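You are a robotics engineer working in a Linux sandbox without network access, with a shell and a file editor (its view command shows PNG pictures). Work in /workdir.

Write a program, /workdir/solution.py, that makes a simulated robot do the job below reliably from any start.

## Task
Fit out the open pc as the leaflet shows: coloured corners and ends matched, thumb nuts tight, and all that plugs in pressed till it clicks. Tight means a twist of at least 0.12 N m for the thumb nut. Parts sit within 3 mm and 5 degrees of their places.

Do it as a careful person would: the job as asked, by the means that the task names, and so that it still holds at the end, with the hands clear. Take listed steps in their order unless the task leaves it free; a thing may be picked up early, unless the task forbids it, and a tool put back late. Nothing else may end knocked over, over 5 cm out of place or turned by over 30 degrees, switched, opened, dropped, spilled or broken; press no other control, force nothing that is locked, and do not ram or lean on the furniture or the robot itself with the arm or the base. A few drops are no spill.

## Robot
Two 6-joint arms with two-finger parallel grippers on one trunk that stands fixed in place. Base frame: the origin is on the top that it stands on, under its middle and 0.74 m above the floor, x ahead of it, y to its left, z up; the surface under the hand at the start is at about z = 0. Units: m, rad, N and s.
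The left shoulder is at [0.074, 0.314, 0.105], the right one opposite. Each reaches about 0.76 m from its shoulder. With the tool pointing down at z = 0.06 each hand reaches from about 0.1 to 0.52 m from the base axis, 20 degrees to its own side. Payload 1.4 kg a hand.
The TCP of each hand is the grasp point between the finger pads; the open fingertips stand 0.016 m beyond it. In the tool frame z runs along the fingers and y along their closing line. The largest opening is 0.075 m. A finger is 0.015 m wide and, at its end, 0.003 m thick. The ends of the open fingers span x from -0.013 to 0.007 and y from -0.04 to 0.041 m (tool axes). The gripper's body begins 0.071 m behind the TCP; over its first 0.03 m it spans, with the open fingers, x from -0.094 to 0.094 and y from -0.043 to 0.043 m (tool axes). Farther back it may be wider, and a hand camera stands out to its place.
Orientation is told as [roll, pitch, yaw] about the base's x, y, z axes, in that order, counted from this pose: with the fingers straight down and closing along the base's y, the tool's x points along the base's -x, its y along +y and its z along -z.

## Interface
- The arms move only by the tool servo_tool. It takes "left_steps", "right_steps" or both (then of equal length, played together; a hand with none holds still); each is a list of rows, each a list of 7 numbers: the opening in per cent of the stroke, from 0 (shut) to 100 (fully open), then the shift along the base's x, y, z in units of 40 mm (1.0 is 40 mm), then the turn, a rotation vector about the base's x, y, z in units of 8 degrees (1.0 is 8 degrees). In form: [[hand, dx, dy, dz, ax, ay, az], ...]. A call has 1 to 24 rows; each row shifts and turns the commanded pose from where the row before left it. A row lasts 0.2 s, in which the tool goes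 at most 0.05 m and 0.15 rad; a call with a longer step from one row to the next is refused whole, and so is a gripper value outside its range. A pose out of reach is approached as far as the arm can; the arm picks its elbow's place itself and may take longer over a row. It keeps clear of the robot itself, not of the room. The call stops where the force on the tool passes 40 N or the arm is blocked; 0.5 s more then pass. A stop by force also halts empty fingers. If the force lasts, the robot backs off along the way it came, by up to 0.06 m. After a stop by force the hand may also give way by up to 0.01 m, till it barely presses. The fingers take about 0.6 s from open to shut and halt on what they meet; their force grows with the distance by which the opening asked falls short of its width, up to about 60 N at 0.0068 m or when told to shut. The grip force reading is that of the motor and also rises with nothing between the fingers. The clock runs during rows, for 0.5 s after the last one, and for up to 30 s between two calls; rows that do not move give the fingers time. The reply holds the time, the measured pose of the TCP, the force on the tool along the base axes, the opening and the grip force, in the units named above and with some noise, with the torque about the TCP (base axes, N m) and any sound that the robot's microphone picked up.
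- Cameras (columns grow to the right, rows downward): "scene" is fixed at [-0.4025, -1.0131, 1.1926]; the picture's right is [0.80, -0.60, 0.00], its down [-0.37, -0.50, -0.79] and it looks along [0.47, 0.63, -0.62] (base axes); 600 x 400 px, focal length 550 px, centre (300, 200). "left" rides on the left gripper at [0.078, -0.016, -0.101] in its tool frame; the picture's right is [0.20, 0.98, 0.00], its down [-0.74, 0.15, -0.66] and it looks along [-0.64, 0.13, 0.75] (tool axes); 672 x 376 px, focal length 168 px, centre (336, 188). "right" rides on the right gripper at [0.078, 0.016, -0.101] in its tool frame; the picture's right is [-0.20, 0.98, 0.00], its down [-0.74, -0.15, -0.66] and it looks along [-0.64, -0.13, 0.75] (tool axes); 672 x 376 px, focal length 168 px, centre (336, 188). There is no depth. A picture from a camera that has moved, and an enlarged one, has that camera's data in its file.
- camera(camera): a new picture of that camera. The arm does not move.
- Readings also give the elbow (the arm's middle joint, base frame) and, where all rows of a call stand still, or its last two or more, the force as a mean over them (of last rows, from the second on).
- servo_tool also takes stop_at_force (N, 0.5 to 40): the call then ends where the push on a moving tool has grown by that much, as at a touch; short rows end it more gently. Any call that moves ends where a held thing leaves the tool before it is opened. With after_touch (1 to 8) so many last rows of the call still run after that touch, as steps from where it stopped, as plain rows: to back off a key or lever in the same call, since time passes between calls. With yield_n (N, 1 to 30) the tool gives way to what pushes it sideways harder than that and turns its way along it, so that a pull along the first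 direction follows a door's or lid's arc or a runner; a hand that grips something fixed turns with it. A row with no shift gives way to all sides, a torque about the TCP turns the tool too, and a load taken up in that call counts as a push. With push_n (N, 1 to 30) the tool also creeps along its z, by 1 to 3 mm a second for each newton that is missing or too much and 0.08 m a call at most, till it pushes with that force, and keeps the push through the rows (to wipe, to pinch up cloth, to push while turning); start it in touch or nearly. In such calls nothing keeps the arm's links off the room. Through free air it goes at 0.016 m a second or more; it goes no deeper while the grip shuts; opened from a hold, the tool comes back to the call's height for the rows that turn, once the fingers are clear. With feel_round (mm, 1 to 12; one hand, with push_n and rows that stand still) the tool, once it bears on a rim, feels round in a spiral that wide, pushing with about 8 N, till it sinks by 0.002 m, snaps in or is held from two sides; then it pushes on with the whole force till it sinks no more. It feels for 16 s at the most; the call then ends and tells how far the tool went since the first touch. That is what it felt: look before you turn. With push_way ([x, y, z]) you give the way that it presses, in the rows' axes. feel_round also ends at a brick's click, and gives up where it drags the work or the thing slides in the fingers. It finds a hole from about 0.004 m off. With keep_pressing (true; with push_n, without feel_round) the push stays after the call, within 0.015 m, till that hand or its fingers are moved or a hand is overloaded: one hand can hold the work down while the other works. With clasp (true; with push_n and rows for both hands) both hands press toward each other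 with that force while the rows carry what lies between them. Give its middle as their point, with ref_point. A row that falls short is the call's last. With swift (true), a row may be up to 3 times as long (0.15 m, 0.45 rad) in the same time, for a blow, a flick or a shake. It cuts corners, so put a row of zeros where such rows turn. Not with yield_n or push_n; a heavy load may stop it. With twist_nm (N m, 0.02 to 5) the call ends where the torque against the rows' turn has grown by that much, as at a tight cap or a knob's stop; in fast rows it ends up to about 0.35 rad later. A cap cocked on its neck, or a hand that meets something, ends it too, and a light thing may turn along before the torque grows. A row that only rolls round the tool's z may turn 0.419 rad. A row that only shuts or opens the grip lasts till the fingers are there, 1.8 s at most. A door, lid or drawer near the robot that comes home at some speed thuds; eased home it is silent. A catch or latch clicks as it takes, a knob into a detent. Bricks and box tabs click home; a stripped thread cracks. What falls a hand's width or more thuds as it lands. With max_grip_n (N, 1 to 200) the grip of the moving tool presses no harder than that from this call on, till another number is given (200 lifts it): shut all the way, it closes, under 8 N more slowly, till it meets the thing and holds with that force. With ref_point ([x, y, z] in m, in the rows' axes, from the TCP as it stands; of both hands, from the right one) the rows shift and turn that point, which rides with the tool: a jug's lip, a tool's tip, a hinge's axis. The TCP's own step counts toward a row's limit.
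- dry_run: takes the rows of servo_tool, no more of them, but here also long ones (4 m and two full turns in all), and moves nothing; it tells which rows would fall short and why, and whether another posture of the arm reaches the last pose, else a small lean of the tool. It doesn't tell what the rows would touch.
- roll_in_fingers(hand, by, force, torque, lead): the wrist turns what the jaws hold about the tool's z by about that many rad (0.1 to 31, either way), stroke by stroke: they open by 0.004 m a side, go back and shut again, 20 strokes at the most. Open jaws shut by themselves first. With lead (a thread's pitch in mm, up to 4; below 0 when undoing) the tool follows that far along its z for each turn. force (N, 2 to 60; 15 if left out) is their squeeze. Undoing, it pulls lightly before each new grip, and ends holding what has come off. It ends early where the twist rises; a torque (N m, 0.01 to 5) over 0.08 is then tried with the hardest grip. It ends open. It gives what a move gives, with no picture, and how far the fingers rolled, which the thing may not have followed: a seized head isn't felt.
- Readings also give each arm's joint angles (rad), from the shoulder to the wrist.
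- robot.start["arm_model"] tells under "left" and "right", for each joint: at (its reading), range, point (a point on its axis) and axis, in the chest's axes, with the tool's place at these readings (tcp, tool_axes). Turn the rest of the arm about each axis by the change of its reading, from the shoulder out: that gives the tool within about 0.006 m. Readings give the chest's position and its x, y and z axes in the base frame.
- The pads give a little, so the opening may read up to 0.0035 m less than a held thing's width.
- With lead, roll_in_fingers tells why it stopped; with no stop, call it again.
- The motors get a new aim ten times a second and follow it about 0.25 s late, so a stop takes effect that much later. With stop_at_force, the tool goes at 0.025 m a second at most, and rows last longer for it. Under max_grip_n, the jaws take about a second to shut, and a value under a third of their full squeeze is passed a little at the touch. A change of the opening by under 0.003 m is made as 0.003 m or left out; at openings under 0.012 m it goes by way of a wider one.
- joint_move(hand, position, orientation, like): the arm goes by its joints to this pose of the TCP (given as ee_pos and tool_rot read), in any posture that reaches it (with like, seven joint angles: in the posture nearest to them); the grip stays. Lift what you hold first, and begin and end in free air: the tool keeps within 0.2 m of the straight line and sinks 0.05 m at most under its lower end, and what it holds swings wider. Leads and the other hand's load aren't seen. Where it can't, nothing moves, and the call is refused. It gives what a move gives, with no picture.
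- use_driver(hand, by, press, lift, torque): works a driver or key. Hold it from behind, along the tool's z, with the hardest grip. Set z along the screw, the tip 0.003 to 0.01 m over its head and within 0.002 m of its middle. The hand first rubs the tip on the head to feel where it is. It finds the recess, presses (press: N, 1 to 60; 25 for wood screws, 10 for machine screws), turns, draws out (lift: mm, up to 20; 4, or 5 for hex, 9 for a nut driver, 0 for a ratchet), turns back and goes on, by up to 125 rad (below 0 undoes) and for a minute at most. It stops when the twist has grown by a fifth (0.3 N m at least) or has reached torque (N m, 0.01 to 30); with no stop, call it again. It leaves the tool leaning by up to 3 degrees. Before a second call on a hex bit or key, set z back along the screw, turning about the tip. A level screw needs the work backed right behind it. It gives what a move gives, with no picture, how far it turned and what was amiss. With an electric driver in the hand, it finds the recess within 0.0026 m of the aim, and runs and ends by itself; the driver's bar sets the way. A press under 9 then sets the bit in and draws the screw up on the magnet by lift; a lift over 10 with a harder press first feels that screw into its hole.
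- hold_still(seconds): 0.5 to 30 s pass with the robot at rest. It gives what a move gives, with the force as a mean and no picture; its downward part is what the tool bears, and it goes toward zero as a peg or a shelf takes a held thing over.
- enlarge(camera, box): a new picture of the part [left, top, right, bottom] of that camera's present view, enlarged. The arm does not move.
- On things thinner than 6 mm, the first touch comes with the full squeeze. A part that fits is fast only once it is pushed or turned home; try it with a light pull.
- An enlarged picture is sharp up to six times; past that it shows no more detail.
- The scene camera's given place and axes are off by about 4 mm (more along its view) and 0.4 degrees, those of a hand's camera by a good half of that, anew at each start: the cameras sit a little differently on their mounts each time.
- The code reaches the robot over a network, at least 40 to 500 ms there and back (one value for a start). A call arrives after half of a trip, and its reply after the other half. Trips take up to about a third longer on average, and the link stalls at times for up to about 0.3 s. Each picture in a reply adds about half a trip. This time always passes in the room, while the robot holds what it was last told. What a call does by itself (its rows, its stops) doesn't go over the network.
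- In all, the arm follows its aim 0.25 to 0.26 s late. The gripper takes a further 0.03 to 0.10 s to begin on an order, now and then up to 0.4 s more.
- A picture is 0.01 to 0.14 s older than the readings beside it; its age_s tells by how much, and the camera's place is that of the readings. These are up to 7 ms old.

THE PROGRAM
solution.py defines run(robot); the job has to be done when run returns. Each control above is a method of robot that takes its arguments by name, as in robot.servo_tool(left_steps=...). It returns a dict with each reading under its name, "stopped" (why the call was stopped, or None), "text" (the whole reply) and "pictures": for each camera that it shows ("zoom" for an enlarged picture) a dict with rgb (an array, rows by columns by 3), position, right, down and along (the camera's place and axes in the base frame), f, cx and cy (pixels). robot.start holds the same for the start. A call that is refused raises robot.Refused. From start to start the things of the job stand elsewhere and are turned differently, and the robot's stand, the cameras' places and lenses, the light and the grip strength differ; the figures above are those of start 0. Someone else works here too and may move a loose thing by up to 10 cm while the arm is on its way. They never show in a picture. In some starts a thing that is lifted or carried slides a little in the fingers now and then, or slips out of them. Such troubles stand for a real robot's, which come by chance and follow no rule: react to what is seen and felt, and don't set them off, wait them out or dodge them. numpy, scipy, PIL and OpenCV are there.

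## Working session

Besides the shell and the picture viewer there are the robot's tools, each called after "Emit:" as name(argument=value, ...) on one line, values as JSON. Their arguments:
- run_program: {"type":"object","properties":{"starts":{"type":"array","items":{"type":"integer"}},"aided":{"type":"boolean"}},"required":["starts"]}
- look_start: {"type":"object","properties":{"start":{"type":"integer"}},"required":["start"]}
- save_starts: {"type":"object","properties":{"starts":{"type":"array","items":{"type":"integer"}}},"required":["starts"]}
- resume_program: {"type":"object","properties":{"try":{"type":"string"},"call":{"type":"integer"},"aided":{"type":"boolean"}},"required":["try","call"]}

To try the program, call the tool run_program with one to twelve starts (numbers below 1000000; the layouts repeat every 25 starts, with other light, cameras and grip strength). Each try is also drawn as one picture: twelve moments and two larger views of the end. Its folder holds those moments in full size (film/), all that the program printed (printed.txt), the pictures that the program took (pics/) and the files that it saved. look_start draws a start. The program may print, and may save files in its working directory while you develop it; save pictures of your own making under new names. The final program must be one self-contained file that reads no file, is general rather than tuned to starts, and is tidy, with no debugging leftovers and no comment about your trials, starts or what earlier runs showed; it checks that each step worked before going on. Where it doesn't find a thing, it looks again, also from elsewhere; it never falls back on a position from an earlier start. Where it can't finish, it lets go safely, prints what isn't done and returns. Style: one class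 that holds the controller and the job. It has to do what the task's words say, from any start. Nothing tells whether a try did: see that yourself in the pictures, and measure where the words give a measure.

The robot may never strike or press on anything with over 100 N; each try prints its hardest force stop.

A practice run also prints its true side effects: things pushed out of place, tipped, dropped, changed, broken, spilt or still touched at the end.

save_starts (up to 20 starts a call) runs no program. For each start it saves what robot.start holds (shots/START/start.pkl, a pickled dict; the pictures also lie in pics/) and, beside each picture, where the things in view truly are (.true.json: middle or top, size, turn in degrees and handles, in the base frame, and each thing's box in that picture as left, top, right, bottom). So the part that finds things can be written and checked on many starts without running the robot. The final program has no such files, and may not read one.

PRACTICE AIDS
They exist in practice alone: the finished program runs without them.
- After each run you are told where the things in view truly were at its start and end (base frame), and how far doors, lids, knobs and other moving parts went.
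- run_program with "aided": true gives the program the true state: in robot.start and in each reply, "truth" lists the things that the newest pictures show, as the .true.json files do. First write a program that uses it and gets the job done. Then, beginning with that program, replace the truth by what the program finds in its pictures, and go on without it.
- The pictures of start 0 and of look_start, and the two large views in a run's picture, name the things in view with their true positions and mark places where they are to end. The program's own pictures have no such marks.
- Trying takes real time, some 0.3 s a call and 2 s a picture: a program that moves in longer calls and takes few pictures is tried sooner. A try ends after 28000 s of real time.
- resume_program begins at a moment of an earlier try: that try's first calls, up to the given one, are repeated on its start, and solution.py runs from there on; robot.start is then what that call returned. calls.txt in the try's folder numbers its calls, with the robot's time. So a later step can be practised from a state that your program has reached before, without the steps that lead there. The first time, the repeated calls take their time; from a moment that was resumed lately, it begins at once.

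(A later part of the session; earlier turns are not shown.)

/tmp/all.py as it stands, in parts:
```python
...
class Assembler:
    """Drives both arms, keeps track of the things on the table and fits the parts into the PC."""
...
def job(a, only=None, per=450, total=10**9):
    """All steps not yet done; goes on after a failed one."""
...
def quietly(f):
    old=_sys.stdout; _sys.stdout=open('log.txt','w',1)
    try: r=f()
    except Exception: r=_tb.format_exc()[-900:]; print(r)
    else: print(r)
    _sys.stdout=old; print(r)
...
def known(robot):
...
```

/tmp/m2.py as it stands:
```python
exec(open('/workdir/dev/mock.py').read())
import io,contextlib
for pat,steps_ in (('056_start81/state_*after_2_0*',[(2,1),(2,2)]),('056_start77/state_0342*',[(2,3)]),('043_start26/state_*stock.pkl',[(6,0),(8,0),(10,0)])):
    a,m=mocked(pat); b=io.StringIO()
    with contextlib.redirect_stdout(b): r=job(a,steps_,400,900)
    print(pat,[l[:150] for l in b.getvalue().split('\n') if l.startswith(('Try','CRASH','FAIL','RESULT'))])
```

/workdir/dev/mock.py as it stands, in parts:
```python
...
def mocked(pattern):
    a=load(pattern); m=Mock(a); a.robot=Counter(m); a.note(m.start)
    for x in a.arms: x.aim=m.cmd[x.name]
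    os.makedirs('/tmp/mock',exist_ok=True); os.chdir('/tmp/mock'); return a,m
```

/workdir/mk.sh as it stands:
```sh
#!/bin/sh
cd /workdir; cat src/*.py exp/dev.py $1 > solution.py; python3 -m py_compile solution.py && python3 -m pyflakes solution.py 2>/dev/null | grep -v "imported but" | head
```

```bash
cd /workdir && SRC=/workdir/src_c15 python3 /tmp/m2.py 2>&1 | tail | cut -c1-400; cat > /tmp/m3.py <<'E'
exec(open('/workdir/dev/mock.py').read())
a,m=mocked('056_start77/state_0342*'); print(job(a,[(2,3)],140,900))
E
python3 /tmp/m3.py 2>&1 | grep -v register | cut -c1-150 | tail -40
```

```text
056_start81/state_*after_2_0* ['Trying again: the thumb nut does not go home.', 'Trying again: the thumb nut does not sit well.', 'Trying again: the thumb nut lies where no grip was found for it.', 'Trying again: the thumb nut lies where no grip was found for it.', 'Trying again: the thumb nut does not sit well.', 'Trying again: the thumb nut lies where no grip was found for it.', "FAILED thumb nu
056_start77/state_0342* ['Trying again: the thumb nut does not sit well.', 'Trying again: the thumb nut does not sit well.', 'Trying again: the thumb nut does not sit well.', 'Trying again: the thumb nut does not sit well.', 'Trying again: the thumb nut does not sit well.', 'Trying again: the thumb nut lies where no grip was found for it.', 'Trying again: the thumb nut could not be made out in the
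043_start26/state_*stock.pkl ['Trying again: the power supply does not sit well.']
[52]    press 8 moved [-10.4  -2.8 -20.1] F [0 0 0]
[52] pressed 8 F [0 0 0] silent
[57] seated thumb nut views 2 found 0.48 [ -2.8  -3.3   0.2  11.7  -7.2 -17.9]
Trying again: the thumb nut does not sit well.
[59] anchored [0. 0. 0. 0. 0. 0.] F [0 0 0]
[62] anchored [ 0.  0. -0.  0.  0. -0.] F [0 0 0]
[63] plan thumb nut holds [18, 5] ends [0.5 0.6] cost 1.5 right insert
[67] inspect thumb nut found 0.81 merit 0.59 [ 0.   0.5  0.1  0.1  0.6 -5.1] at [373.6  77.5   6.8] rivals 0.87
[75] load thumb nut views 1 found 0.87 width 15.5 [ 0.1  3.4 -0.1 -0.8  0.1  0.4]
[75] plan thumb nut holds [1] ends [0.5 0.7] cost 0.8 right insert
[82] load thumb nut views 2 found 0.96 width 15.5 [-0.   0.6  0.  -0.4 -0.1  0.5]
[85] load thumb nut views 2 found 0.96 width 15.5 [-0.1 -0.1  0.1  0.1 -0.  -0. ]
[92] touch aimed [0. 0.] 
[92]   seen [ 0. -0.  0.  0.  0. -3.] height -3.0 F [0 0 0] 
[94] load thumb nut views 2 found 0.96 width 15.5 [ 0.1 -0.2  0.1 -4.2  0.  -6.4]
[94]   seen [ 0.1  0.1 -0.1 -0.5 -0.6  4.2] height 4.2 F [0 0 0] in
[95]    press 8 moved [ -6.1 -32.9 -37.7] F [0 0 0]
[95] pressed 8 F [0 0 0] silent
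[100] seated thumb nut views 2 found 0.89 [ -3.1  -7.5   0.1  39.   -8.6 -42. ]
Trying again: the thumb nut does not sit well.
[102] anchored [-0. -0. -0.  0.  0. -0.] F [0 0 0]
[105] anchored [-0.  0.  0.  0.  0.  0.] F [0 0 0]
[106] plan thumb nut holds [0, 1] ends [0.5 0.8] cost 5.7 right insert
[113] inspect thumb nut found 0.70 merit 0.53 [-0.8 -0.9 -0.1  0.6 -0.  -0. ] at [378.7  41.7 -12.2] rivals 1.00
[113] plan thumb nut holds [18, 15] ends [0.7 1.1] cost 1.3 left insert
[118] inspect thumb nut found 0.62 merit 0.50 [-41.2  16.5 131.1  10.  -12.1   3.1] at [368.1  34.3   3.1] rivals 0.66 1.00
[118] plan thumb nut holds [9, 3] ends [0.7 0.9] cost 2.0 left insert
[121] inspect thumb nut found 0.52 merit 0.43 [ 4.9 -0.8  0.6 -1.9  5.5 -4.7] at [371.   33.7  -3.7] rivals 0.01
[129] load thumb nut views 1 found 0.50 width 15.4 [-0.  -0.2 -0.  -0.  -0.4  1.2]
[129] plan thumb nut holds [1] ends [0.6 0.9] cost 0.9 left insert
[135] load thumb nut views 2 found 0.81 width 15.4 [ 0.3 23.2  0.6 -1.7  0.5  2.6]
[138] load thumb nut views 2 found 0.86 width 15.4 [ 0.4  0.3  0.1 -0.2  0.1  0.2]
FAILED thumb nut Budget('calls')
[146] load thumb nut views 1 found 0.88 width 15.4 [ 0.1  0.   0.  -0.   0.  -0. ]
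[156] anchored [ 0. -0.  0. -0. -0.  0.] F [0 0 0]
[159] anchored [ 0.  0.  0. -0. -0.  0.] F [0 0 0]
[161] anchored [-0.  0. -0.  0.  0.  0.] F [0 0 0]
[163] anchored [-0. -0. -0.  0.  0. -0.] F [0 0 0]
audit pct 50 90 99 [0. 0. 0. 0. 0. 0.]
RESULT 2.3:CAP calls 163 time 0 cpu 42
```

```bash
cd /workdir; grep -h -o "^RESULT.*" runs/04[67]_*/log.txt | grep -o -E " 2\.[0-3]:[0-9A-Z/]+" | wc -l; for f in runs/04[2367]_*/log.txt; do r=$(grep -h -o "^RESULT.*" $f | grep -o -E " 2\.[0-3]:([0-9]+/[0-9]+|CAP|1[6-9][0-9]|[2-9][0-9][0-9])" | tr -d '\n'); [ -n "$r" ] && echo "$f $r"; done | sed 's/runs.//; s/.log.txt//'; grep -n -A12 "def known" exp/dev.py | cut -c1-200
```

```text
96
042_start20  2.0:139/1 2.3:137/1
042_start22  2.2:259/2 2.3:209/2
042_start23  2.0:161/2 2.1:CAP 2.3:CAP
042_start24  2.2:360/2
042_start27  2.0:343/2 2.1:CAP 2.3:CAP
042_start30  2.0:241/2 2.1:319/3 2.2:CAP 2.3:CAP
042_start36  2.1:CAP 2.3:CAP
042_start43  2.2:201/1
042_start44  2.3:192
043_start25  2.2:287 2.3:169
043_start26  2.0:166 2.1:160 2.2:159/1
043_start29  2.3:183
043_start31  2.1:CAP
043_start34  2.2:165/1
043_start37  2.3:195/2
043_start38  2.2:168 2.3:170
043_start39  2.3:201/1
043_start40  2.0:140/1 2.3:CAP
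046_start63  2.3:180
046_start64  2.2:176 2.3:215
046_start66  2.0:248/2 2.2:168
046_start67  2.0:252/1
046_start68  2.1:168 2.2:170 2.3:212/1
046_start69  2.0:248/2
046_start70  2.1:173
046_start72  2.2:258
046_start73  2.0:144/2 2.1:135/1
047_start74  2.3:169
047_start75  2.0:173/1
047_start77  2.1:214/1
047_start79  2.2:CAP
047_start80  2.0:173 2.1:225/1
047_start81  2.0:231/1 2.3:364/2
047_start84  2.2:160
120:def known(robot):
121-    L=which(robot)
122-    f=sorted(_gl.glob('/workdir/runs/*_start%s/state_*stock.pkl'%L))[-1]
123-    a=restore(robot,f); a.robot.n=0; a.start_no=int(L)
124-    keep=[(arm.given_mount,arm.mount) for arm in a.arms]; a.note(robot.start)
125-    for arm in a.arms: arm.aim=read_pose(robot.start,arm.name); arm.opening=STROKE
126-    a.wake()
127-    for arm,(g,m) in zip(a.arms,keep): arm.given_mount,arm.mount=g,m
128-    return a
```

```bash
cd /workdir && rm -rf src_c16 && cp -r src src_c16 && cat > exp/t3.py <<'E'
def go(robot):
    a=known(robot)
    if a.start_no not in (64,75): Assembler.tighten=lambda s,n: True
    return job(a,[0,1,2],330,520)
def run(robot):
    quietly(lambda: go(robot))
E
./mk.sh exp/t3.py
```

```text
(no output)
```

Emit:
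run_program(starts=[81,67,77,79,80,66,69,72,73,68,64,75])

```text
start 81: the program ran to its end; ended at 858 s after 423 calls; force stops 0; side effects: none; picture: runs/057_start81/film.png
truly, at the start (base frame, m): processor middle [0.193, -0.212, 0.023], turned -85.0 degrees; large heat sink middle [0.083, -0.114, 0.018], turned 165.0 degrees; white case fan middle [0.198, -0.318, 0.036], turned -85.0 degrees; power supply middle [0.462, -0.195, 0.028], turned -5.0 degrees; thumb nut middle [0.494, -0.275, 0.008], turned -21.0 degrees; thumb nut middle [0.564, -0.289, 0.008], turned -13.0 degrees; thumb nut middle [0.203, 0.1, 0.008], turned -128.0 degrees; thumb nut middle [0.591, -0.342, 0.008], turned 178.0 degrees; red cooler fan middle [0.445, -0.356, 0.008], turned -80.0 degrees; small heat sink middle [0.613, -0.242, 0.01], turned -179.0 degrees; memory module middle [0.27, 0.326, 0.029], turned -92.0 degrees; memory module middle [0.314, 0.325, 0.029], turned -92.0 degrees; graphics card middle [0.504, 0.417, 0.013], turned -178.0 degrees; network card middle [0.165, 0.296, 0.006], turned 63.0 degrees; disk drive middle [0.457, 0.319, 0.046], turned -92.0 degrees; disk drive middle [0.503, 0.317, 0.046], turned -92.0 degrees
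truly, at the end (base frame, m): large heat sink middle [0.418, 0.065, 0.042], turned -90.0 degrees; white case fan middle [0.198, -0.318, 0.036], turned -85.0 degrees; power supply middle [0.462, -0.195, 0.028], turned -5.0 degrees; thumb nut middle [0.455, 0.102, 0.053], turned 45.0 degrees; thumb nut middle [0.38, 0.102, 0.053], turned -45.0 degrees; thumb nut middle [0.455, 0.027, 0.053], turned -137.0 degrees; thumb nut middle [0.38, 0.027, 0.053], turned 52.0 degrees; red cooler fan middle [0.445, -0.356, 0.008], turned -80.0 degrees; small heat sink middle [0.613, -0.242, 0.01], turned -179.0 degrees; memory module middle [0.27, 0.326, 0.029], turned -92.0 degrees; memory module middle [0.314, 0.325, 0.029], turned -92.0 degrees; graphics card middle [0.504, 0.417, 0.013], turned -178.0 degrees; network card middle [0.165, 0.296, 0.006], turned 63.0 degrees; disk drive middle [0.457, 0.319, 0.046], turned -92.0 degrees; disk drive middle [0.503, 0.317, 0.046], turned -92.0 degrees; one key cap middle [0.279, -0.436, 0.006], turned -71.0 degrees
RESULT 0.0:52 1.0:51 2.0:80 2.1:64 2.2:64 2.3:98 calls 423 time 858 cpu 44

start 67: the program ran to its end; ended at 808 s after 439 calls; force stops 0; side effects: none; picture: runs/057_start67/film.png
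truly, at the start (base frame, m): processor middle [0.261, -0.354, 0.023], turned -90.0 degrees; large heat sink middle [0.402, -0.383, 0.018], turned 85.0 degrees; white case fan middle [0.257, -0.46, 0.036], turned -90.0 degrees; power supply middle [0.499, -0.39, 0.028], turned 1.0 degrees; thumb nut middle [0.257, -0.293, 0.011], turned 64.0 degrees; thumb nut middle [0.176, -0.217, 0.008], turned 131.0 degrees; thumb nut middle [0.182, -0.422, 0.008], turned 136.0 degrees; thumb nut middle [0.164, -0.274, 0.008], turned 65.0 degrees; red cooler fan middle [0.437, -0.511, 0.008], turned 151.0 degrees; small heat sink middle [0.621, -0.379, 0.01], turned -144.0 degrees; memory module middle [0.254, 0.165, 0.029], turned -95.0 degrees; memory module middle [0.297, 0.161, 0.029], turned -95.0 degrees; graphics card middle [0.168, 0.039, 0.008], turned 25.0 degrees; network card middle [0.165, 0.182, 0.006], turned 1.0 degrees; disk drive middle [0.441, 0.148, 0.046], turned -95.0 degrees; disk drive middle [0.487, 0.143, 0.046], turned -95.0 degrees
truly, at the end (base frame, m): large heat sink middle [0.417, -0.085, 0.042], turned 90.0 degrees; white case fan middle [0.257, -0.46, 0.036], turned -90.0 degrees; power supply middle [0.499, -0.39, 0.028], turned 1.0 degrees; thumb nut middle [0.455, -0.047, 0.053], turned -95.0 degrees; thumb nut middle [0.455, -0.122, 0.053], turned 48.0 degrees; thumb nut middle [0.38, -0.122, 0.053], turned 23.0 degrees; thumb nut middle [0.38, -0.047, 0.053], turned 3.0 degrees; red cooler fan middle [0.437, -0.511, 0.008], turned 151.0 degrees; small heat sink middle [0.621, -0.379, 0.01], turned -144.0 degrees; memory module middle [0.254, 0.165, 0.029], turned -95.0 degrees; memory module middle [0.297, 0.161, 0.029], turned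 -95.0 degrees; graphics card middle [0.168, 0.039, 0.008], turned 25.0 degrees; network card middle [0.165, 0.182, 0.006], turned 1.0 degrees; disk drive middle [0.441, 0.148, 0.046], turned -95.0 degrees; disk drive middle [0.487, 0.143, 0.046], turned -95.0 degrees; pegged foam holder middle [0.283, -0.41, 0.01], turned -90.0 degrees
RESULT 0.0:42 1.0:57 2.0:88 2.1:72 2.2:78 2.3:87 calls 439 time 808 cpu 56

start 77: the program ran to its end; ended at 1170 s after 551 calls; force stops 0; side effects: none; picture: runs/057_start77/film.png
truly, at the start (base frame, m): processor middle [0.261, -0.154, 0.023], turned -90.0 degrees; large heat sink middle [0.401, -0.177, 0.018], turned -83.0 degrees; white case fan middle [0.257, -0.26, 0.036], turned -90.0 degrees; power supply middle [0.635, -0.216, 0.028], turned -10.0 degrees; thumb nut middle [0.179, 0.059, 0.008], turned -43.0 degrees; thumb nut middle [0.121, -0.033, 0.008], turned -115.0 degrees; thumb nut middle [0.384, -0.319, 0.008], turned -4.0 degrees; thumb nut middle [0.496, -0.151, 0.008], turned -138.0 degrees; red cooler fan middle [0.516, -0.278, 0.008], turned 139.0 degrees; small heat sink middle [0.187, -0.155, 0.01], turned -164.0 degrees; memory module middle [0.257, 0.367, 0.029], turned -97.0 degrees; memory module middle [0.301, 0.362, 0.029], turned -97.0 degrees; graphics card middle [0.512, 0.139, 0.008], turned 89.0 degrees; network card middle [0.198, 0.318, 0.006], turned 78.0 degrees; disk drive middle [0.444, 0.344, 0.046], turned -97.0 degrees; disk drive middle [0.489, 0.338, 0.046], turned -97.0 degrees
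truly, at the end (base frame, m): large heat sink middle [0.418, 0.116, 0.041], turned -91.0 degrees; white case fan middle [0.257, -0.26, 0.036], turned -90.0 degrees; power supply middle [0.635, -0.216, 0.028], turned -10.0 degrees; thumb nut middle [0.455, 0.078, 0.053], turned -136.0 degrees; thumb nut middle [0.455, 0.153, 0.053], turned -137.0 degrees; thumb nut middle [0.153, -0.004, 0.019], turned -87.0 degrees; thumb nut middle [0.496, -0.151, 0.008], turned -138.0 degrees; red cooler fan middle [0.516, -0.278, 0.008], turned 139.0 degrees; small heat sink middle [0.187, -0.155, 0.01], turned -164.0 degrees; memory module middle [0.257, 0.367, 0.029], turned -97.0 degrees; memory module middle [0.301, 0.362, 0.029], turned -97.0 degrees; graphics card middle [0.512, 0.139, 0.008], turned 89.0 degrees; network card middle [0.198, 0.318, 0.006], turned 78.0 degrees; disk drive middle [0.444, 0.344, 0.046], turned -97.0 degrees; disk drive middle [0.489, 0.338, 0.046], turned -97.0 degrees; three key cap middle [0.279, -0.436, 0.006], turned -68.0 degrees
RESULT 0.0:46 1.0:50 2.0:323/2 2.1:50 2.2:CAP calls 552 time 1170 cpu 55

start 79: the program ran to its end; ended at 1059 s after 552 calls; force stops 0; side effects: none; picture: runs/057_start79/film.png
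truly, at the start (base frame, m): processor middle [0.261, -0.054, 0.023], turned -90.0 degrees; large heat sink middle [0.396, -0.079, 0.018], turned -86.0 degrees; white case fan middle [0.257, -0.16, 0.036], turned -90.0 degrees; power supply middle [0.58, -0.166, 0.028], turned -128.0 degrees; thumb nut middle [0.122, 0.147, 0.008], turned -135.0 degrees; thumb nut middle [0.198, -0.246, 0.008], turned 167.0 degrees; thumb nut middle [0.138, -0.188, 0.008], turned 29.0 degrees; thumb nut middle [0.5, -0.077, 0.008], turned -67.0 degrees; red cooler fan middle [0.097, -0.069, 0.008], turned 23.0 degrees; small heat sink middle [0.377, -0.196, 0.01], turned -99.0 degrees; memory module middle [0.273, 0.416, 0.029], turned -88.0 degrees; memory module middle [0.317, 0.417, 0.029], turned -88.0 degrees; graphics card middle [0.413, 0.421, 0.043], turned -88.0 degrees; network card middle [0.17, 0.375, 0.006], turned 111.0 degrees; disk drive middle [0.461, 0.422, 0.046], turned -88.0 degrees; disk drive middle [0.507, 0.423, 0.046], turned -88.0 degrees
truly, at the end (base frame, m): large heat sink middle [0.418, 0.215, 0.041], turned -91.0 degrees; white case fan middle [0.257, -0.16, 0.036], turned -90.0 degrees; power supply middle [0.58, -0.166, 0.028], turned -128.0 degrees; thumb nut middle [0.122, 0.147, 0.008], turned -135.0 degrees; thumb nut middle [0.17, -0.04, 0.008], turned -153.0 degrees; thumb nut middle [0.455, 0.252, 0.053], turned 114.0 degrees; thumb nut middle [0.455, 0.177, 0.053], turned -137.0 degrees; red cooler fan middle [0.097, -0.069, 0.008], turned 23.0 degrees; small heat sink middle [0.377, -0.196, 0.01], turned -99.0 degrees; memory module middle [0.273, 0.416, 0.029], turned -88.0 degrees; memory module middle [0.317, 0.417, 0.029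], turned -88.0 degrees; graphics card middle [0.413, 0.421, 0.043], turned -88.0 degrees; network card middle [0.17, 0.375, 0.006], turned 111.0 degrees; disk drive middle [0.461, 0.422, 0.046], turned -88.0 degrees; disk drive middle [0.507, 0.423, 0.046], turned -88.0 degrees; two key cap middle [0.276, -0.392, 0.006], turned -108.0 degrees
RESULT 0.0:77 1.0:44 2.0:67 2.1:56 2.2:CAP calls 553 time 1059 cpu 67

start 80: the program ran to its end; ended at 1219 s after 534 calls; force stops 0; side effects: none; picture: runs/057_start80/film.png
truly, at the start (base frame, m): processor middle [0.261, -0.154, 0.023], turned -90.0 degrees; large heat sink middle [0.41, -0.164, 0.018], turned -90.0 degrees; power supply middle [0.504, -0.137, 0.028], turned -1.0 degrees; thumb nut middle [0.212, 0.003, 0.008], turned -167.0 degrees; thumb nut middle [0.196, -0.245, 0.008], turned 156.0 degrees; thumb nut middle [0.166, 0.084, 0.008], turned -144.0 degrees; red cooler fan middle [0.486, -0.264, 0.008], turned 127.0 degrees; small heat sink middle [0.116, -0.149, 0.01], turned 83.0 degrees; memory module middle [0.271, 0.36, 0.029], turned -89.0 degrees; memory module middle [0.315, 0.36, 0.029], turned -89.0 degrees; graphics card middle [0.182, 0.182, 0.008], turned -12.0 degrees; network card middle [0.171, 0.36, 0.006], turned -108.0 degrees; disk drive middle [0.459, 0.362, 0.046], turned -89.0 degrees; disk drive middle [0.505, 0.363, 0.046], turned -89.0 degrees; slotted foam holder middle [0.389, 0.361, 0.014], turned -89.0 degrees; plus key cap middle [0.424, -0.381, 0.006], turned -82.0 degrees
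truly, at the end (base frame, m): large heat sink middle [0.451, 0.132, 0.041], turned -112.0 degrees; white case fan middle [0.257, -0.26, 0.036], turned -90.0 degrees; power supply middle [0.504, -0.137, 0.028], turned -1.0 degrees; thumb nut middle [0.472, 0.083, 0.053], turned 67.0 degrees; thumb nut middle [0.501, 0.152, 0.053], turned -112.0 degrees; red cooler fan middle [0.486, -0.264, 0.008], turned 127.0 degrees; memory module middle [0.27, 0.363, 0.029], turned -90.0 degrees; memory module middle [0.314, 0.363, 0.029], turned -90.0 degrees; graphics card middle [0.158, 0.182, 0.008], turned -9.0 degrees; network card middle [0.171, 0.36, 0.006], turned -108.0 degrees; disk drive middle [0.458, 0.364, 0.046], turned -90.0 degrees; disk drive middle [0.504, 0.364, 0.046], turned -90.0 degrees; three key cap middle [0.279, -0.436, 0.006], turned -68.0 degrees; one key cap middle [0.279, -0.386, 0.006], turned -71.0 degrees; two key cap middle [0.276, -0.492, 0.006], turned -108.0 degrees; enter key cap middle [0.349, -0.436, 0.006], turned -99.0 degrees
RESULT 0.0:46 1.0:49 2.0:100 2.1:325/3 calls 534 time 1219 cpu 72

start 66: the program ran to its end; ended at 892 s after 491 calls; force stops 0; side effects: none; picture: runs/057_start66/film.png
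truly, at the start (base frame, m): processor middle [0.272, 0.167, 0.023], turned -91.0 degrees; large heat sink middle [0.428, 0.149, 0.018], turned -95.0 degrees; white case fan middle [0.267, 0.061, 0.036], turned -91.0 degrees; power supply middle [0.637, 0.058, 0.028], turned -36.0 degrees; thumb nut middle [0.172, 0.45, 0.008], turned -118.0 degrees; thumb nut middle [0.093, 0.101, 0.008], turned 174.0 degrees; thumb nut middle [0.018, 0.134, 0.008], turned 142.0 degrees; thumb nut middle [0.181, 0.167, 0.008], turned 89.0 degrees; red cooler fan middle [0.39, 0.004, 0.008], turned -94.0 degrees; small heat sink middle [0.558, 0.076, 0.01], turned -75.0 degrees; memory module middle [0.249, 0.642, 0.029], turned -89.0 degrees; memory module middle [0.292, 0.643, 0.029], turned -89.0 degrees; graphics card middle [0.16, 0.511, 0.008], turned 3.0 degrees; network card middle [0.17, 0.665, 0.006], turned -163.0 degrees; disk drive middle [0.436, 0.645, 0.046], turned -89.0 degrees; disk drive middle [0.482, 0.646, 0.046], turned -89.0 degrees
truly, at the end (base frame, m): processor middle [0.418, 0.416, 0.022], turned -90.0 degrees; large heat sink middle [0.417, 0.416, 0.041], turned -89.0 degrees; white case fan middle [0.267, 0.061, 0.036], turned -91.0 degrees; power supply middle [0.637, 0.058, 0.028], turned -36.0 degrees; thumb nut middle [0.172, 0.45, 0.008], turned -118.0 degrees; thumb nut middle [0.455, 0.453, 0.053], turned 162.0 degrees; thumb nut middle [0.018, 0.134, 0.008], turned 142.0 degrees; thumb nut middle [0.456, 0.407, 0.038], turned 171.0 degrees; red cooler fan middle [0.39, 0.004, 0.008], turned -94.0 degrees; small heat sink middle [0.558, 0.076, 0.01], turned -75.0 degrees; memory module middle [0.249, 0.642, 0.029], turned -89.0 degrees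; memory module middle [0.292, 0.643, 0.029], turned -89.0 degrees; graphics card middle [0.16, 0.511, 0.008], turned 3.0 degrees; disk drive middle [0.436, 0.645, 0.046], turned -89.0 degrees; disk drive middle [0.482, 0.646, 0.046], turned -89.0 degrees; open pc middle [0.368, 0.37, 0.02], turned -90.0 degrees
RESULT 0.0:45 1.0:52 2.0:47 2.1:CAP calls 492 time 892 cpu 74

start 69: the program ran to its end; ended at 971 s after 551 calls; force stops 0; side effects: none; picture: runs/057_start69/film.png
truly, at the start (base frame, m): large heat sink middle [0.418, -0.194, 0.018], turned -87.0 degrees; white case fan middle [0.257, -0.26, 0.036], turned -90.0 degrees; power supply middle [0.52, -0.332, 0.028], turned -94.0 degrees; thumb nut middle [0.203, 0.039, 0.008], turned -9.0 degrees; thumb nut middle [0.515, 0.033, 0.008], turned 89.0 degrees; thumb nut middle [0.191, -0.347, 0.008], turned 36.0 degrees; thumb nut middle [0.328, -0.144, 0.015], turned 2.0 degrees; small heat sink middle [0.619, -0.231, 0.01], turned -169.0 degrees; memory module middle [0.218, 0.352, 0.029], turned -79.0 degrees; memory module middle [0.261, 0.36, 0.029], turned -79.0 degrees; graphics card middle [0.355, 0.379, 0.043], turned -79.0 degrees; network card middle [0.175, 0.117, 0.006], turned -79.0 degrees; disk drive middle [0.403, 0.387, 0.046], turned -79.0 degrees; disk drive middle [0.448, 0.395, 0.046], turned -79.0 degrees; plus key cap middle [0.424, -0.381, 0.006], turned -82.0 degrees; slotted foam holder middle [0.334, 0.374, 0.014], turned -79.0 degrees
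truly, at the end (base frame, m): large heat sink middle [0.418, 0.114, 0.042], turned -91.0 degrees; white case fan middle [0.257, -0.26, 0.036], turned -90.0 degrees; power supply middle [0.52, -0.332, 0.028], turned -94.0 degrees; thumb nut middle [0.456, 0.152, 0.053], turned 48.0 degrees; thumb nut middle [0.515, 0.033, 0.008], turned 89.0 degrees; thumb nut middle [0.159, -0.001, 0.019], turned -85.0 degrees; red cooler fan middle [0.149, -0.222, 0.008], turned -168.0 degrees; small heat sink middle [0.619, -0.231, 0.01], turned -169.0 degrees; memory module middle [0.218, 0.352, 0.029], turned -79.0 degrees; memory module middle [0.261, 0.36, 0.029], turned -79.0 degrees; graphics card middle [0.355, 0.379, 0.043], turned -79.0 degrees; disk drive middle [0.403, 0.387, 0.046], turned -79.0 degrees; disk drive middle [0.448, 0.395, 0.046], turned -79.0 degrees; three key cap middle [0.279, -0.436, 0.006], turned -68.0 degrees; one key cap middle [0.279, -0.386, 0.006], turned -71.0 degrees; two key cap middle [0.276, -0.492, 0.006], turned -108.0 degrees
RESULT 0.0:59 1.0:91 2.0:168/1 2.1:80 2.2:CAP calls 552 time 971 cpu 67

start 72: the program ran to its end; ended at 1075 s after 549 calls; force stops 0; side effects: none; picture: runs/057_start72/film.png
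truly, at the start (base frame, m): processor middle [0.275, -0.087, 0.023], turned -90.0 degrees; large heat sink middle [0.427, -0.069, 0.018], turned -78.0 degrees; white case fan middle [0.271, -0.193, 0.036], turned -90.0 degrees; power supply middle [0.572, -0.124, 0.028], turned 93.0 degrees; thumb nut middle [0.115, -0.071, 0.008], turned -63.0 degrees; thumb nut middle [0.222, 0.161, 0.008], turned 46.0 degrees; thumb nut middle [0.51, 0.028, 0.008], turned 26.0 degrees; thumb nut middle [0.448, -0.222, 0.008], turned -166.0 degrees; red cooler fan middle [0.156, 0.089, 0.008], turned 76.0 degrees; small heat sink middle [0.465, -0.154, 0.01], turned -179.0 degrees; memory module middle [0.259, 0.475, 0.029], turned -90.0 degrees; memory module middle [0.303, 0.475, 0.029], turned -90.0 degrees; graphics card middle [0.189, 0.432, 0.008], turned 97.0 degrees; network card middle [0.18, 0.282, 0.006], turned -125.0 degrees; disk drive middle [0.447, 0.476, 0.046], turned -90.0 degrees; disk drive middle [0.493, 0.477, 0.046], turned -90.0 degrees
truly, at the end (base frame, m): large heat sink middle [0.418, 0.215, 0.042], turned -90.0 degrees; power supply middle [0.572, -0.124, 0.028], turned 93.0 degrees; thumb nut middle [0.456, 0.178, 0.053], turned -43.0 degrees; thumb nut middle [0.456, 0.253, 0.053], turned -136.0 degrees; thumb nut middle [0.139, 0.002, 0.008], turned 117.0 degrees; thumb nut middle [0.448, -0.222, 0.008], turned -166.0 degrees; red cooler fan middle [0.156, 0.089, 0.008], turned 76.0 degrees; small heat sink middle [0.465, -0.154, 0.01], turned -179.0 degrees; memory module middle [0.259, 0.475, 0.029], turned -90.0 degrees; memory module middle [0.303, 0.476, 0.029], turned -90.0 degrees; graphics card middle [0.189, 0.432, 0.008],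 turned 97.0 degrees; network card middle [0.18, 0.282, 0.006], turned -125.0 degrees; disk drive middle [0.447, 0.477, 0.046], turned -90.0 degrees; disk drive middle [0.493, 0.477, 0.046], turned -90.0 degrees; two key cap middle [0.276, -0.392, 0.006], turned -108.0 degrees; three key cap middle [0.279, -0.336, 0.006], turned -68.0 degrees
RESULT 0.0:38 1.0:52 2.0:55 2.1:68 2.2:CAP calls 550 time 1075 cpu 66

start 73: the program ran to its end; ended at 946 s after 515 calls; force stops 0; side effects: none; picture: runs/057_start73/film.png
truly, at the start (base frame, m): large heat sink middle [0.406, -0.156, 0.018], turned -71.0 degrees; white case fan middle [0.253, -0.265, 0.036], turned -90.0 degrees; power supply middle [0.561, -0.239, 0.028], turned 144.0 degrees; thumb nut middle [0.187, 0.08, 0.008], turned -140.0 degrees; thumb nut middle [0.475, -0.245, 0.008], turned -157.0 degrees; thumb nut middle [0.126, -0.144, 0.008], turned -14.0 degrees; thumb nut middle [0.18, -0.017, 0.008], turned 154.0 degrees; red cooler fan middle [0.382, -0.263, 0.008], turned -90.0 degrees; small heat sink middle [0.445, -0.338, 0.01], turned 175.0 degrees; memory module middle [0.276, 0.363, 0.029], turned -89.0 degrees; memory module middle [0.32, 0.364, 0.029], turned -89.0 degrees; graphics card middle [0.389, 0.234, 0.024], turned 0.0 degrees; network card middle [0.165, 0.311, 0.006], turned 171.0 degrees; disk drive middle [0.463, 0.367, 0.046], turned -89.0 degrees; disk drive middle [0.509, 0.367, 0.046], turned -89.0 degrees; slotted foam holder middle [0.394, 0.365, 0.014], turned -89.0 degrees
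truly, at the end (base frame, m): large heat sink middle [0.418, 0.116, 0.042], turned -90.0 degrees; white case fan middle [0.253, -0.265, 0.036], turned -90.0 degrees; power supply middle [0.561, -0.239, 0.028], turned 144.0 degrees; thumb nut middle [0.38, 0.077, 0.053], turned 44.0 degrees; thumb nut middle [0.38, 0.152, 0.053], turned 179.0 degrees; thumb nut middle [0.455, 0.077, 0.053], turned -90.0 degrees; thumb nut middle [0.455, 0.152, 0.053], turned 90.0 degrees; red cooler fan middle [0.382, -0.263, 0.008], turned -90.0 degrees; small heat sink middle [0.445, -0.338, 0.01], turned 175.0 degrees; memory module middle [0.276, 0.363, 0.029], turned -89.0 degrees; memory module middle [0.32, 0.364, 0.029], turned -89.0 degrees; graphics card middle [0.389, 0.235, 0.024], turned 0.0 degrees; network card middle [0.165, 0.311, 0.006], turned 171.0 degrees; disk drive middle [0.463, 0.367, 0.046], turned -89.0 degrees; disk drive middle [0.509, 0.367, 0.046], turned -89.0 degrees; three key cap middle [0.279, -0.436, 0.006], turned -68.0 degrees
RESULT 0.0:49 1.0:52 2.0:95/2 2.1:114/2 2.2:121/1 2.3:70 calls 515 time 946 cpu 57

start 68: the program ran to its end; ended at 1092 s after 555 calls; force stops 0; side effects: none; picture: runs/057_start68/film.png
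truly, at the start (base frame, m): processor middle [0.182, 0.026, 0.023], turned -87.0 degrees; large heat sink middle [0.411, 0.034, 0.018], turned -82.0 degrees; white case fan middle [0.183, -0.08, 0.036], turned -87.0 degrees; power supply middle [0.505, 0.052, 0.028], turned 1.0 degrees; thumb nut middle [0.154, 0.318, 0.008], turned -46.0 degrees; thumb nut middle [0.348, -0.113, 0.008], turned -127.0 degrees; thumb nut middle [0.498, 0.134, 0.008], turned 100.0 degrees; thumb nut middle [0.163, 0.247, 0.008], turned -133.0 degrees; red cooler fan middle [0.535, -0.115, 0.008], turned -48.0 degrees; small heat sink middle [0.572, -0.005, 0.01], turned -8.0 degrees; memory module middle [0.133, 0.514, 0.029], turned -91.0 degrees; memory module middle [0.177, 0.513, 0.029], turned -91.0 degrees; graphics card middle [0.092, 0.596, 0.013], turned -127.0 degrees; network card middle [0.218, 0.516, 0.039], turned -91.0 degrees; disk drive middle [0.321, 0.51, 0.046], turned -91.0 degrees; disk drive middle [0.367, 0.509, 0.046], turned -91.0 degrees
truly, at the end (base frame, m): large heat sink middle [0.418, 0.315, 0.042], turned -90.0 degrees; power supply middle [0.414, 0.038, 0.028], turned -3.0 degrees; thumb nut middle [0.108, 0.12, 0.008], turned 92.0 degrees; thumb nut middle [0.456, 0.353, 0.053], turned -136.0 degrees; thumb nut middle [0.381, 0.353, 0.053], turned 24.0 degrees; thumb nut middle [0.456, 0.278, 0.053], turned -1.0 degrees; red cooler fan middle [0.535, -0.115, 0.008], turned -48.0 degrees; small heat sink middle [0.572, -0.005, 0.01], turned -8.0 degrees; memory module middle [0.133, 0.514, 0.029], turned -91.0 degrees; memory module middle [0.177, 0.513, 0.029], turned -91.0 degrees; graphics card middle [0.092, 0.596, 0.013], turned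 -127.0 degrees; network card middle [0.218, 0.516, 0.039], turned -91.0 degrees; disk drive middle [0.321, 0.51, 0.046], turned -91.0 degrees; disk drive middle [0.367, 0.509, 0.046], turned -91.0 degrees; slotted foam holder middle [0.251, 0.512, 0.014], turned -91.0 degrees; number pad middle [0.366, -0.39, 0.008], turned -90.0 degrees
RESULT 0.0:44 1.0:51 2.0:54 2.1:107 2.2:197/2 2.3:CAP calls 556 time 1092 cpu 106

start 64: the program ran to its end; ended at 1489 s after 538 calls; force stops 0; side effects: none; picture: runs/057_start64/film.png
truly, at the start (base frame, m): processor middle [0.273, 0.132, 0.023], turned -89.0 degrees; large heat sink middle [0.122, 0.136, 0.018], turned -18.0 degrees; white case fan middle [0.27, 0.026, 0.036], turned -89.0 degrees; power supply middle [0.473, 0.12, 0.028], turned -24.0 degrees; thumb nut middle [0.158, 0.235, 0.008], turned 56.0 degrees; thumb nut middle [0.396, 0.136, 0.008], turned 92.0 degrees; thumb nut middle [0.151, 0.277, 0.008], turned -119.0 degrees; red cooler fan middle [0.405, 0.004, 0.008], turned 33.0 degrees; small heat sink middle [0.534, 0.017, 0.01], turned -4.0 degrees; memory module middle [0.198, 0.72, 0.029], turned -111.0 degrees; memory module middle [0.239, 0.704, 0.029], turned -111.0 degrees; graphics card middle [0.511, 0.473, 0.008], turned -90.0 degrees; network card middle [0.161, 0.433, 0.006], turned -65.0 degrees; disk drive middle [0.373, 0.652, 0.046], turned -111.0 degrees; disk drive middle [0.416, 0.635, 0.046], turned -111.0 degrees; number pad middle [0.366, -0.29, 0.008], turned -90.0 degrees
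truly, at the end (base frame, m): large heat sink middle [0.418, 0.416, 0.041], turned 90.0 degrees; power supply middle [0.473, 0.12, 0.028], turned -24.0 degrees; thumb nut middle [0.456, 0.378, 0.049], turned 30.0 degrees; thumb nut middle [0.455, 0.453, 0.049], turned -170.0 degrees; thumb nut middle [0.38, 0.453, 0.051], turned 34.0 degrees; thumb nut middle [0.151, 0.278, 0.008], turned -123.0 degrees; red cooler fan middle [0.405, 0.004, 0.008], turned 33.0 degrees; small heat sink middle [0.534, 0.017, 0.01], turned -4.0 degrees; memory module middle [0.198, 0.72, 0.029], turned -111.0 degrees; memory module middle [0.239, 0.704, 0.029], turned -111.0 degrees; graphics card middle [0.511, 0.473, 0.008], turned -90.0 degrees; network card middle [0.161, 0.433, 0.006], turned -65.0 degrees; disk drive middle [0.373, 0.652, 0.046], turned -111.0 degrees; disk drive middle [0.416, 0.635, 0.046], turned -111.0 degrees; open pc middle [0.368, 0.37, 0.02], turned -90.0 degrees; number pad middle [0.366, -0.29, 0.008], turned -90.0 degrees
RESULT 0.0:43 1.0:112/2 2.0:107 2.1:145 2.2:CAP calls 540 time 1489 cpu 56

start 75: the program ran to its end; ended at 1238 s after 552 calls; force stops 0; side effects: none; picture: runs/057_start75/film.png
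truly, at the start (base frame, m): processor middle [0.266, -0.085, 0.023], turned -94.0 degrees; large heat sink middle [0.41, -0.112, 0.018], turned -90.0 degrees; power supply middle [0.502, -0.119, 0.028], turned -2.0 degrees; thumb nut middle [0.201, 0.102, 0.008], turned 88.0 degrees; thumb nut middle [0.42, -0.264, 0.008], turned -79.0 degrees; thumb nut middle [0.107, 0.056, 0.008], turned -118.0 degrees; thumb nut middle [0.215, -0.149, 0.011], turned -163.0 degrees; small heat sink middle [0.383, -0.207, 0.01], turned -91.0 degrees; memory module middle [0.212, 0.428, 0.029], turned -93.0 degrees; memory module middle [0.256, 0.425, 0.029], turned -93.0 degrees; graphics card middle [0.352, 0.421, 0.043], turned -93.0 degrees; network card middle [0.573, 0.384, 0.006], turned 8.0 degrees; disk drive middle [0.4, 0.418, 0.046], turned -93.0 degrees; disk drive middle [0.445, 0.415, 0.046], turned -93.0 degrees; plus key cap middle [0.424, -0.331, 0.006], turned -82.0 degrees; num lock key cap middle [0.348, -0.334, 0.006], turned -108.0 degrees
truly, at the end (base frame, m): large heat sink middle [0.417, 0.167, 0.041], turned -90.0 degrees; power supply middle [0.502, -0.119, 0.028], turned -2.0 degrees; thumb nut middle [0.455, 0.204, 0.049], turned -139.0 degrees; thumb nut middle [0.148, 0.039, 0.019], turned -1.0 degrees; thumb nut middle [0.455, 0.129, 0.049], turned 123.0 degrees; red cooler fan middle [0.616, -0.173, 0.008], turned 65.0 degrees; small heat sink middle [0.383, -0.207, 0.01], turned -91.0 degrees; memory module middle [0.212, 0.428, 0.029], turned -93.0 degrees; memory module middle [0.256, 0.425, 0.029], turned -93.0 degrees; graphics card middle [0.352, 0.421, 0.043], turned -93.0 degrees; network card middle [0.573, 0.384, 0.006],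 turned 8.0 degrees; disk drive middle [0.4, 0.418, 0.046], turned -93.0 degrees; disk drive middle [0.445, 0.415, 0.046], turned -93.0 degrees; two key cap middle [0.276, -0.442, 0.006], turned -108.0 degrees; three key cap middle [0.279, -0.386, 0.006], turned -68.0 degrees; one key cap middle [0.279, -0.336, 0.006], turned -71.0 degrees
RESULT 0.0:46 1.0:55 2.0:110 2.1:115 2.2:CAP calls 553 time 1238 cpu 53
```

```bash
cd /workdir; for s in 79 72; do echo "=== $s"; sed -n '/== 2.2/,$p' runs/057_start$s/log.txt | grep -v -E "register|anchored" | cut -c1-140 | head -56; done
```

```text
=== 79
== 2.2 thumb nut
[252] plan thumb nut holds [0, 6] ends [0.4 2. ] cost 3.6 right insert
[252] plan thumb nut holds [5, 6] ends [0.4 2. ] cost 6.9 right hand_over
[258] inspect thumb nut found 0.68 merit 0.38 [-0.4 -2.6 -0.1 -0.2 -1.2 -1.9] at [ 182.9 -239.9    5.4] rivals 0.40
[266] load thumb nut views 1 found 0.69 width 15.3 [-0.1  0.1  0.1 -0.2  0.3 -0.1]
[266] plan thumb nut holds [1] ends [0.4 2. ] cost 2.1 right insert
[275] load thumb nut views 2 found 0.40 width 15.3 [-0.2  0.8  0.3  2.  -0.4  2.9]
[279] load thumb nut views 2 found 0.33 width 15.3 [ 0.1 -0.1 -0.2  0.2  0.2 -0.9]
[295] touch aimed [0. 0.] 
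[295]   seen [-0.1 -0.4  0.2  1.4 -0.5  6.3] height 6.4 F [1.3 1.1 4.4] in
[297] load thumb nut views 2 found 0.30 width 15.3 [-0.1 -0.1  0.2  0.4 -0.2  1.9]
[297]   seen [-0.  -0.6 -0.3  1.9 -1.1  6.3] height 6.4 F [1.3 1.1 4.4] in
[298]    press 8 moved [-1.4 -2.1 -3.2] F [-0.5 -0.2  8. ]
[298] pressed 8 F [-0.5 -0.2  8. ] silent
[303] seated thumb nut views 2 found 0.06 [ -8.7 -18.9  -0.5  24.1   4.6 -11.4]
Trying again: the thumb nut is not to be seen in its seat.
[322] look_for thumb nut 4 [382.  268.3  28.4] up [-1.  0. -0.] merit 0.24
[328]   closer [377.9 268.6  35.9] up [-0.9  0.  -0.4] merit 0.14
[328] look_for thumb nut 4 [383.2 267.1  19. ] up [-1.   0.  -0.3] merit 0.17
[334]   closer [379.  269.2  35.9] up [-0.9 -0.  -0.4] merit 0.20
[353] look_for thumb nut 6 nothing
[373] look_for thumb nut 6 [362.8 294.4   0. ] up [-0. -0.  1.] merit 0.11
[381]   closer [378.  268.4  35.1] up [-0.9  0.  -0.4] merit 0.18
[381] look_for thumb nut 6 nothing
[419] look_for thumb nut 12 nothing
[419] plan thumb nut holds [5, 0] ends [0.4 4.7] cost 11.0 left hand_over
[424] inspect thumb nut found 0.32 merit 0.24 [-0.1 -0.3 -0.   4.5  1.   0.3] at [378.9 267.2  31.8] rivals 0.12 1.00
[434] load thumb nut views 1 found 0.31 width 9.6 [ 0.1  1.9 -0.4  1.5 -0.3 -1.2]
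[434] plan thumb nut holds [1] ends [0.5 5. ] cost 9.9 left hand_over
[441] load thumb nut views 2 found 0.40 width 9.6 [-0.4 -0.6 -0.8 -0.1  0.2  0.2]
[445] offer found 0.38 [-0.4 -0.2 -0.8  1.9  1.1  0.2]
[449] offer found 0.38 [-0.1 -0.  -0.2  0.7 -0.4  0.1]
[457] load thumb nut views 1 found 0.51 width 15.3 [-0.2 -0.6  0.2  0.9  0.  -0.6]
[457] plan thumb nut holds [1] ends [0.4 5.1] cost 4.7 right insert
[463] load thumb nut views 2 found 0.42 width 15.3 [ 0.  -0.1 -0.  -0.3 -0.1  1. ]
[468] load thumb nut views 2 found 0.46 width 15.3 [-0.3 -0.1  0.3  0.5 -0.1 -0.9]
[487] touch aimed [0. 0.] 
[487]   seen [ 0.4  0.4  0.3 -2.2 -0.6  8.1] height 8.2 F [-0.4 -2.8  3. ] rim
[489] load thumb nut views 2 found 0.39 width 15.3 [ 0.2 -0.2 -0.3  0.4  0.3 -1.2]
[489]   seen [ 0.8  0.1 -0.1  1.4  0.8  9.7] height 9.8 F [-0.4 -2.8  3. ] rim
[493] load thumb nut views 2 found 0.50 width 15.6 [-0.4  1.2  0.4 -0.4 -0.2  1.2]
[510] touch aimed [ 0.1 -0.2] 
[510]   seen [ 0.3  0.2  0.1 -0.4  0.8  8.2] height 8.3 F [1.6 1.7 4. ] rim
[512] load thumb nut views 2 found 0.39 width 15.6 [ 0.1  0.2 -0.1  0.3  0.1 -0.5]
[512]   seen [ 0.5  0.   0.3 -2.4  0.9  9.7] height 9.8 F [1.6 1.7 4. ] 
[516] load thumb nut views 2 found 0.51 width 15.6 [-0.2  0.4  0.1 -0.5 -0.2  1. ]
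FAILED thumb nut Budget('calls')
[534] load thumb nut views 1 found 0.62 width 15.6 [ 0.1  0.2 -0.2  0.1  0.1 -0.5]
audit pct 50 90 99 [ 2.7  8.3 25.7  0.4  1.2  4.2]
RESULT 0.0:77 1.0:44 2.0:67 2.1:56 2.2:CAP calls 553 time 1059 cpu 67
=== 72
== 2.2 thumb nut
[221] plan thumb nut holds [2, 2] ends [0.4 1.9] cost 4.9 left insert
[221] plan thumb nut holds [0, 6] ends [0.4 1.9] cost 7.0 right hand_over
[226] inspect thumb nut found 0.58 merit 0.40 [-0.1 -0.3  0.6 -2.7 -1.3 -1.1] at [525.5  33.2   7.9] rivals 0.11
[234] load thumb nut views 1 found 0.19 width 9.8 [ 0.1 -1.5  0.1  2.4  0.  -0.2]
[237] load thumb nut views 2 found 0.20 width 9.8 [ 0.2 -1.9  0.3  1.5  0.4  1.6]
[237] plan thumb nut holds [1] ends [0.4 1.9] cost 1.8 left insert
[244] load thumb nut views 2 found 0.19 width 9.8 [-0.  -2.5 -0.   1.9 -0.  -0.7]
[251] load thumb nut views 2 found 0.46 width 9.8 [ 0.5 -3.7  0.5 -0.1  0.7  4.2]
[251] shown thumb nut  found 0.46 choice 0 1.00 0.64 0.59 0.25 0.42 0.26 0.36 0.30
[251] plan thumb nut holds [1] ends [0.4 1.9] cost 1.7 left insert
[258] load thumb nut views 2 found 0.19 width 9.8 [ 0.1 -0.5  0.   0.  -0.4 -0.3]
[261] load thumb nut views 2 found 0.17 width 9.8 [ 0.1 -0.8  0.1 -0.5  0.1  0. ]
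[271] touch aimed [0. 0.] 
[271]   seen [ 1.5  0.6 -0.1 -2.   4.6  5.9] height 6.0 F [-0.2 -0.3  4.1] 
[273] load thumb nut views 2 found 0.21 width 9.8 [ 0.  -0.2  0.   0.1 -0.1 -0.2]
[273]   seen [ 1.7  0.8 -0.3 -1.4  5.1  6.8] height 7.0 F [-0.2 -0.3  4.1] 
[277] load thumb nut views 2 found 0.19 width 9.8 [ 0.1 -0.2  0.   0.2 -0.2 -0.2]
[288] touch aimed [-1.2 -0.9] 
[288]   seen [ 1.8  0.7  0.2 -1.4  4.6  6.1] height 6.3 F [ 0.6 -1.2  4.5] 
[290] load thumb nut views 2 found 0.19 width 9.8 [ 0.  -0.1 -0.   0.3 -0.1 -0.3]
[290]   seen [ 2.   0.8  0.1 -1.5  5.4  7. ] height 7.2 F [ 0.6 -1.2  4.5] 
Trying again: the thumb nut has shifted in the fingers.
[296] plan thumb nut holds [1] ends [0.5 2. ] cost 4.8 left insert
[302] load thumb nut views 2 found 0.13 width 9.8 [ 0.  -0.6  0.1 -0.2  0.2 -0.5]
[308] load thumb nut views 2 found 0.41 width 9.8 [ 0.   2.5  0.1  0.5 -0.   0.1]
[308] shown thumb nut  found 0.42 choice 0 1.00 0.68 0.70 0.32 0.47 0.31 0.32 0.22
[308] plan thumb nut holds [1] ends [0.5 2.2] cost 4.3 left insert
[315] load thumb nut views 2 found 0.16 width 9.8 [ 0.  -0.7  0.1 -0.2  0.1  0.2]
[318] load thumb nut views 2 found 0.13 width 9.8 [ 0.  -0.7  0.   0.   0.1 -0.1]
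[331] touch aimed [-1.7 -1.4] 
[331]   seen [ 0.1 -0.7  0.1  2.7 -1.1  5.1] height 5.2 F [-0.9 -0.6  4.8] 
[333] load thumb nut views 2 found 0.16 width 9.8 [ 0.  -0.7  0.1  0.   0.1 -0.2]
[333]   seen [ 0.1 -0.8  0.2  2.6 -1.1  6.3] height 6.4 F [-0.9 -0.6  4.8] 
Trying again: the thumb nut has shifted in the fingers.
[339] plan thumb nut holds [1] ends [0.4 2.3] cost 7.4 left insert
[344] load thumb nut views 2 found 0.13 width 9.8 [-0.   0.3 -0.1 -0.  -0.2 -1.2]
[351] load thumb nut views 2 found 0.40 width 9.8 [ 0.1 -0.7  0.1 -0.2 -0.   0.2]
[351] shown thumb nut  found 0.40 choice 0 1.00 0.60 0.67 0.43 0.64 0.29 0.35 0.18
[351] plan thumb nut holds [1] ends [0.5 2. ] cost 7.7 left insert
[358] load thumb nut views 2 found 0.14 width 9.8 [ 0.1 -0.4  0.1  0.2 -0.  -0.2]
[363] load thumb nut views 2 found 0.10 width 9.8 [ 0.  -0.1  0.   0.2  0.  -0.2]
[373] touch aimed [-1.4 -0.7] 
[373]   seen [ 0.5 -0.3  0.2  0.9  0.   5.4] height 5.4 F [-0.3 -0.5  4.1] in
[375] load thumb nut views 2 found 0.10 width 9.8 [ 0.  -0.5  0.   0.1  0.1 -0.3]
[375]   seen [ 0.6 -0.4  0.1  1.2  0.1  5.8] height 5.9 F [-0.3 -0.5  4.1] in
Trying again: the thumb nut has shifted in the fingers.
[381] plan thumb nut holds [1] ends [0.4 2.7] cost 10.8 left insert
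[386] load thumb nut views 2 found 0.15 width 9.8 [ 0.   0.   0.   0.3  0.  -0.2]
[393] load thumb nut views 2 found 0.35 width 9.8 [-0.2 -0.3 -0.3 -0.5  0.2  0.9]
[393] shown thumb nut  found 0.36 choice 0 1.00 0.77 0.75 0.43 0.43 0.41 0.39 0.23
[393] plan thumb nut holds [1] ends [0.6 2. ] cost 10.5 left insert
[400] load thumb nut views 2 found 0.11 width 9.8 [ 0.   0.2  0.1 -0.   0.1  0. ]
[405] load thumb nut views 2 found 0.12 width 9.8 [ 0.  -0.2  0.1 -0.2  0.1  0.1]
[418] touch aimed [-1.4 -0.5] 
[418]   seen [ 0.7 -0.3 -0.1  0.9  0.7  4.1] height 4.2 F [-1.8 -1.8  3.7] in
```

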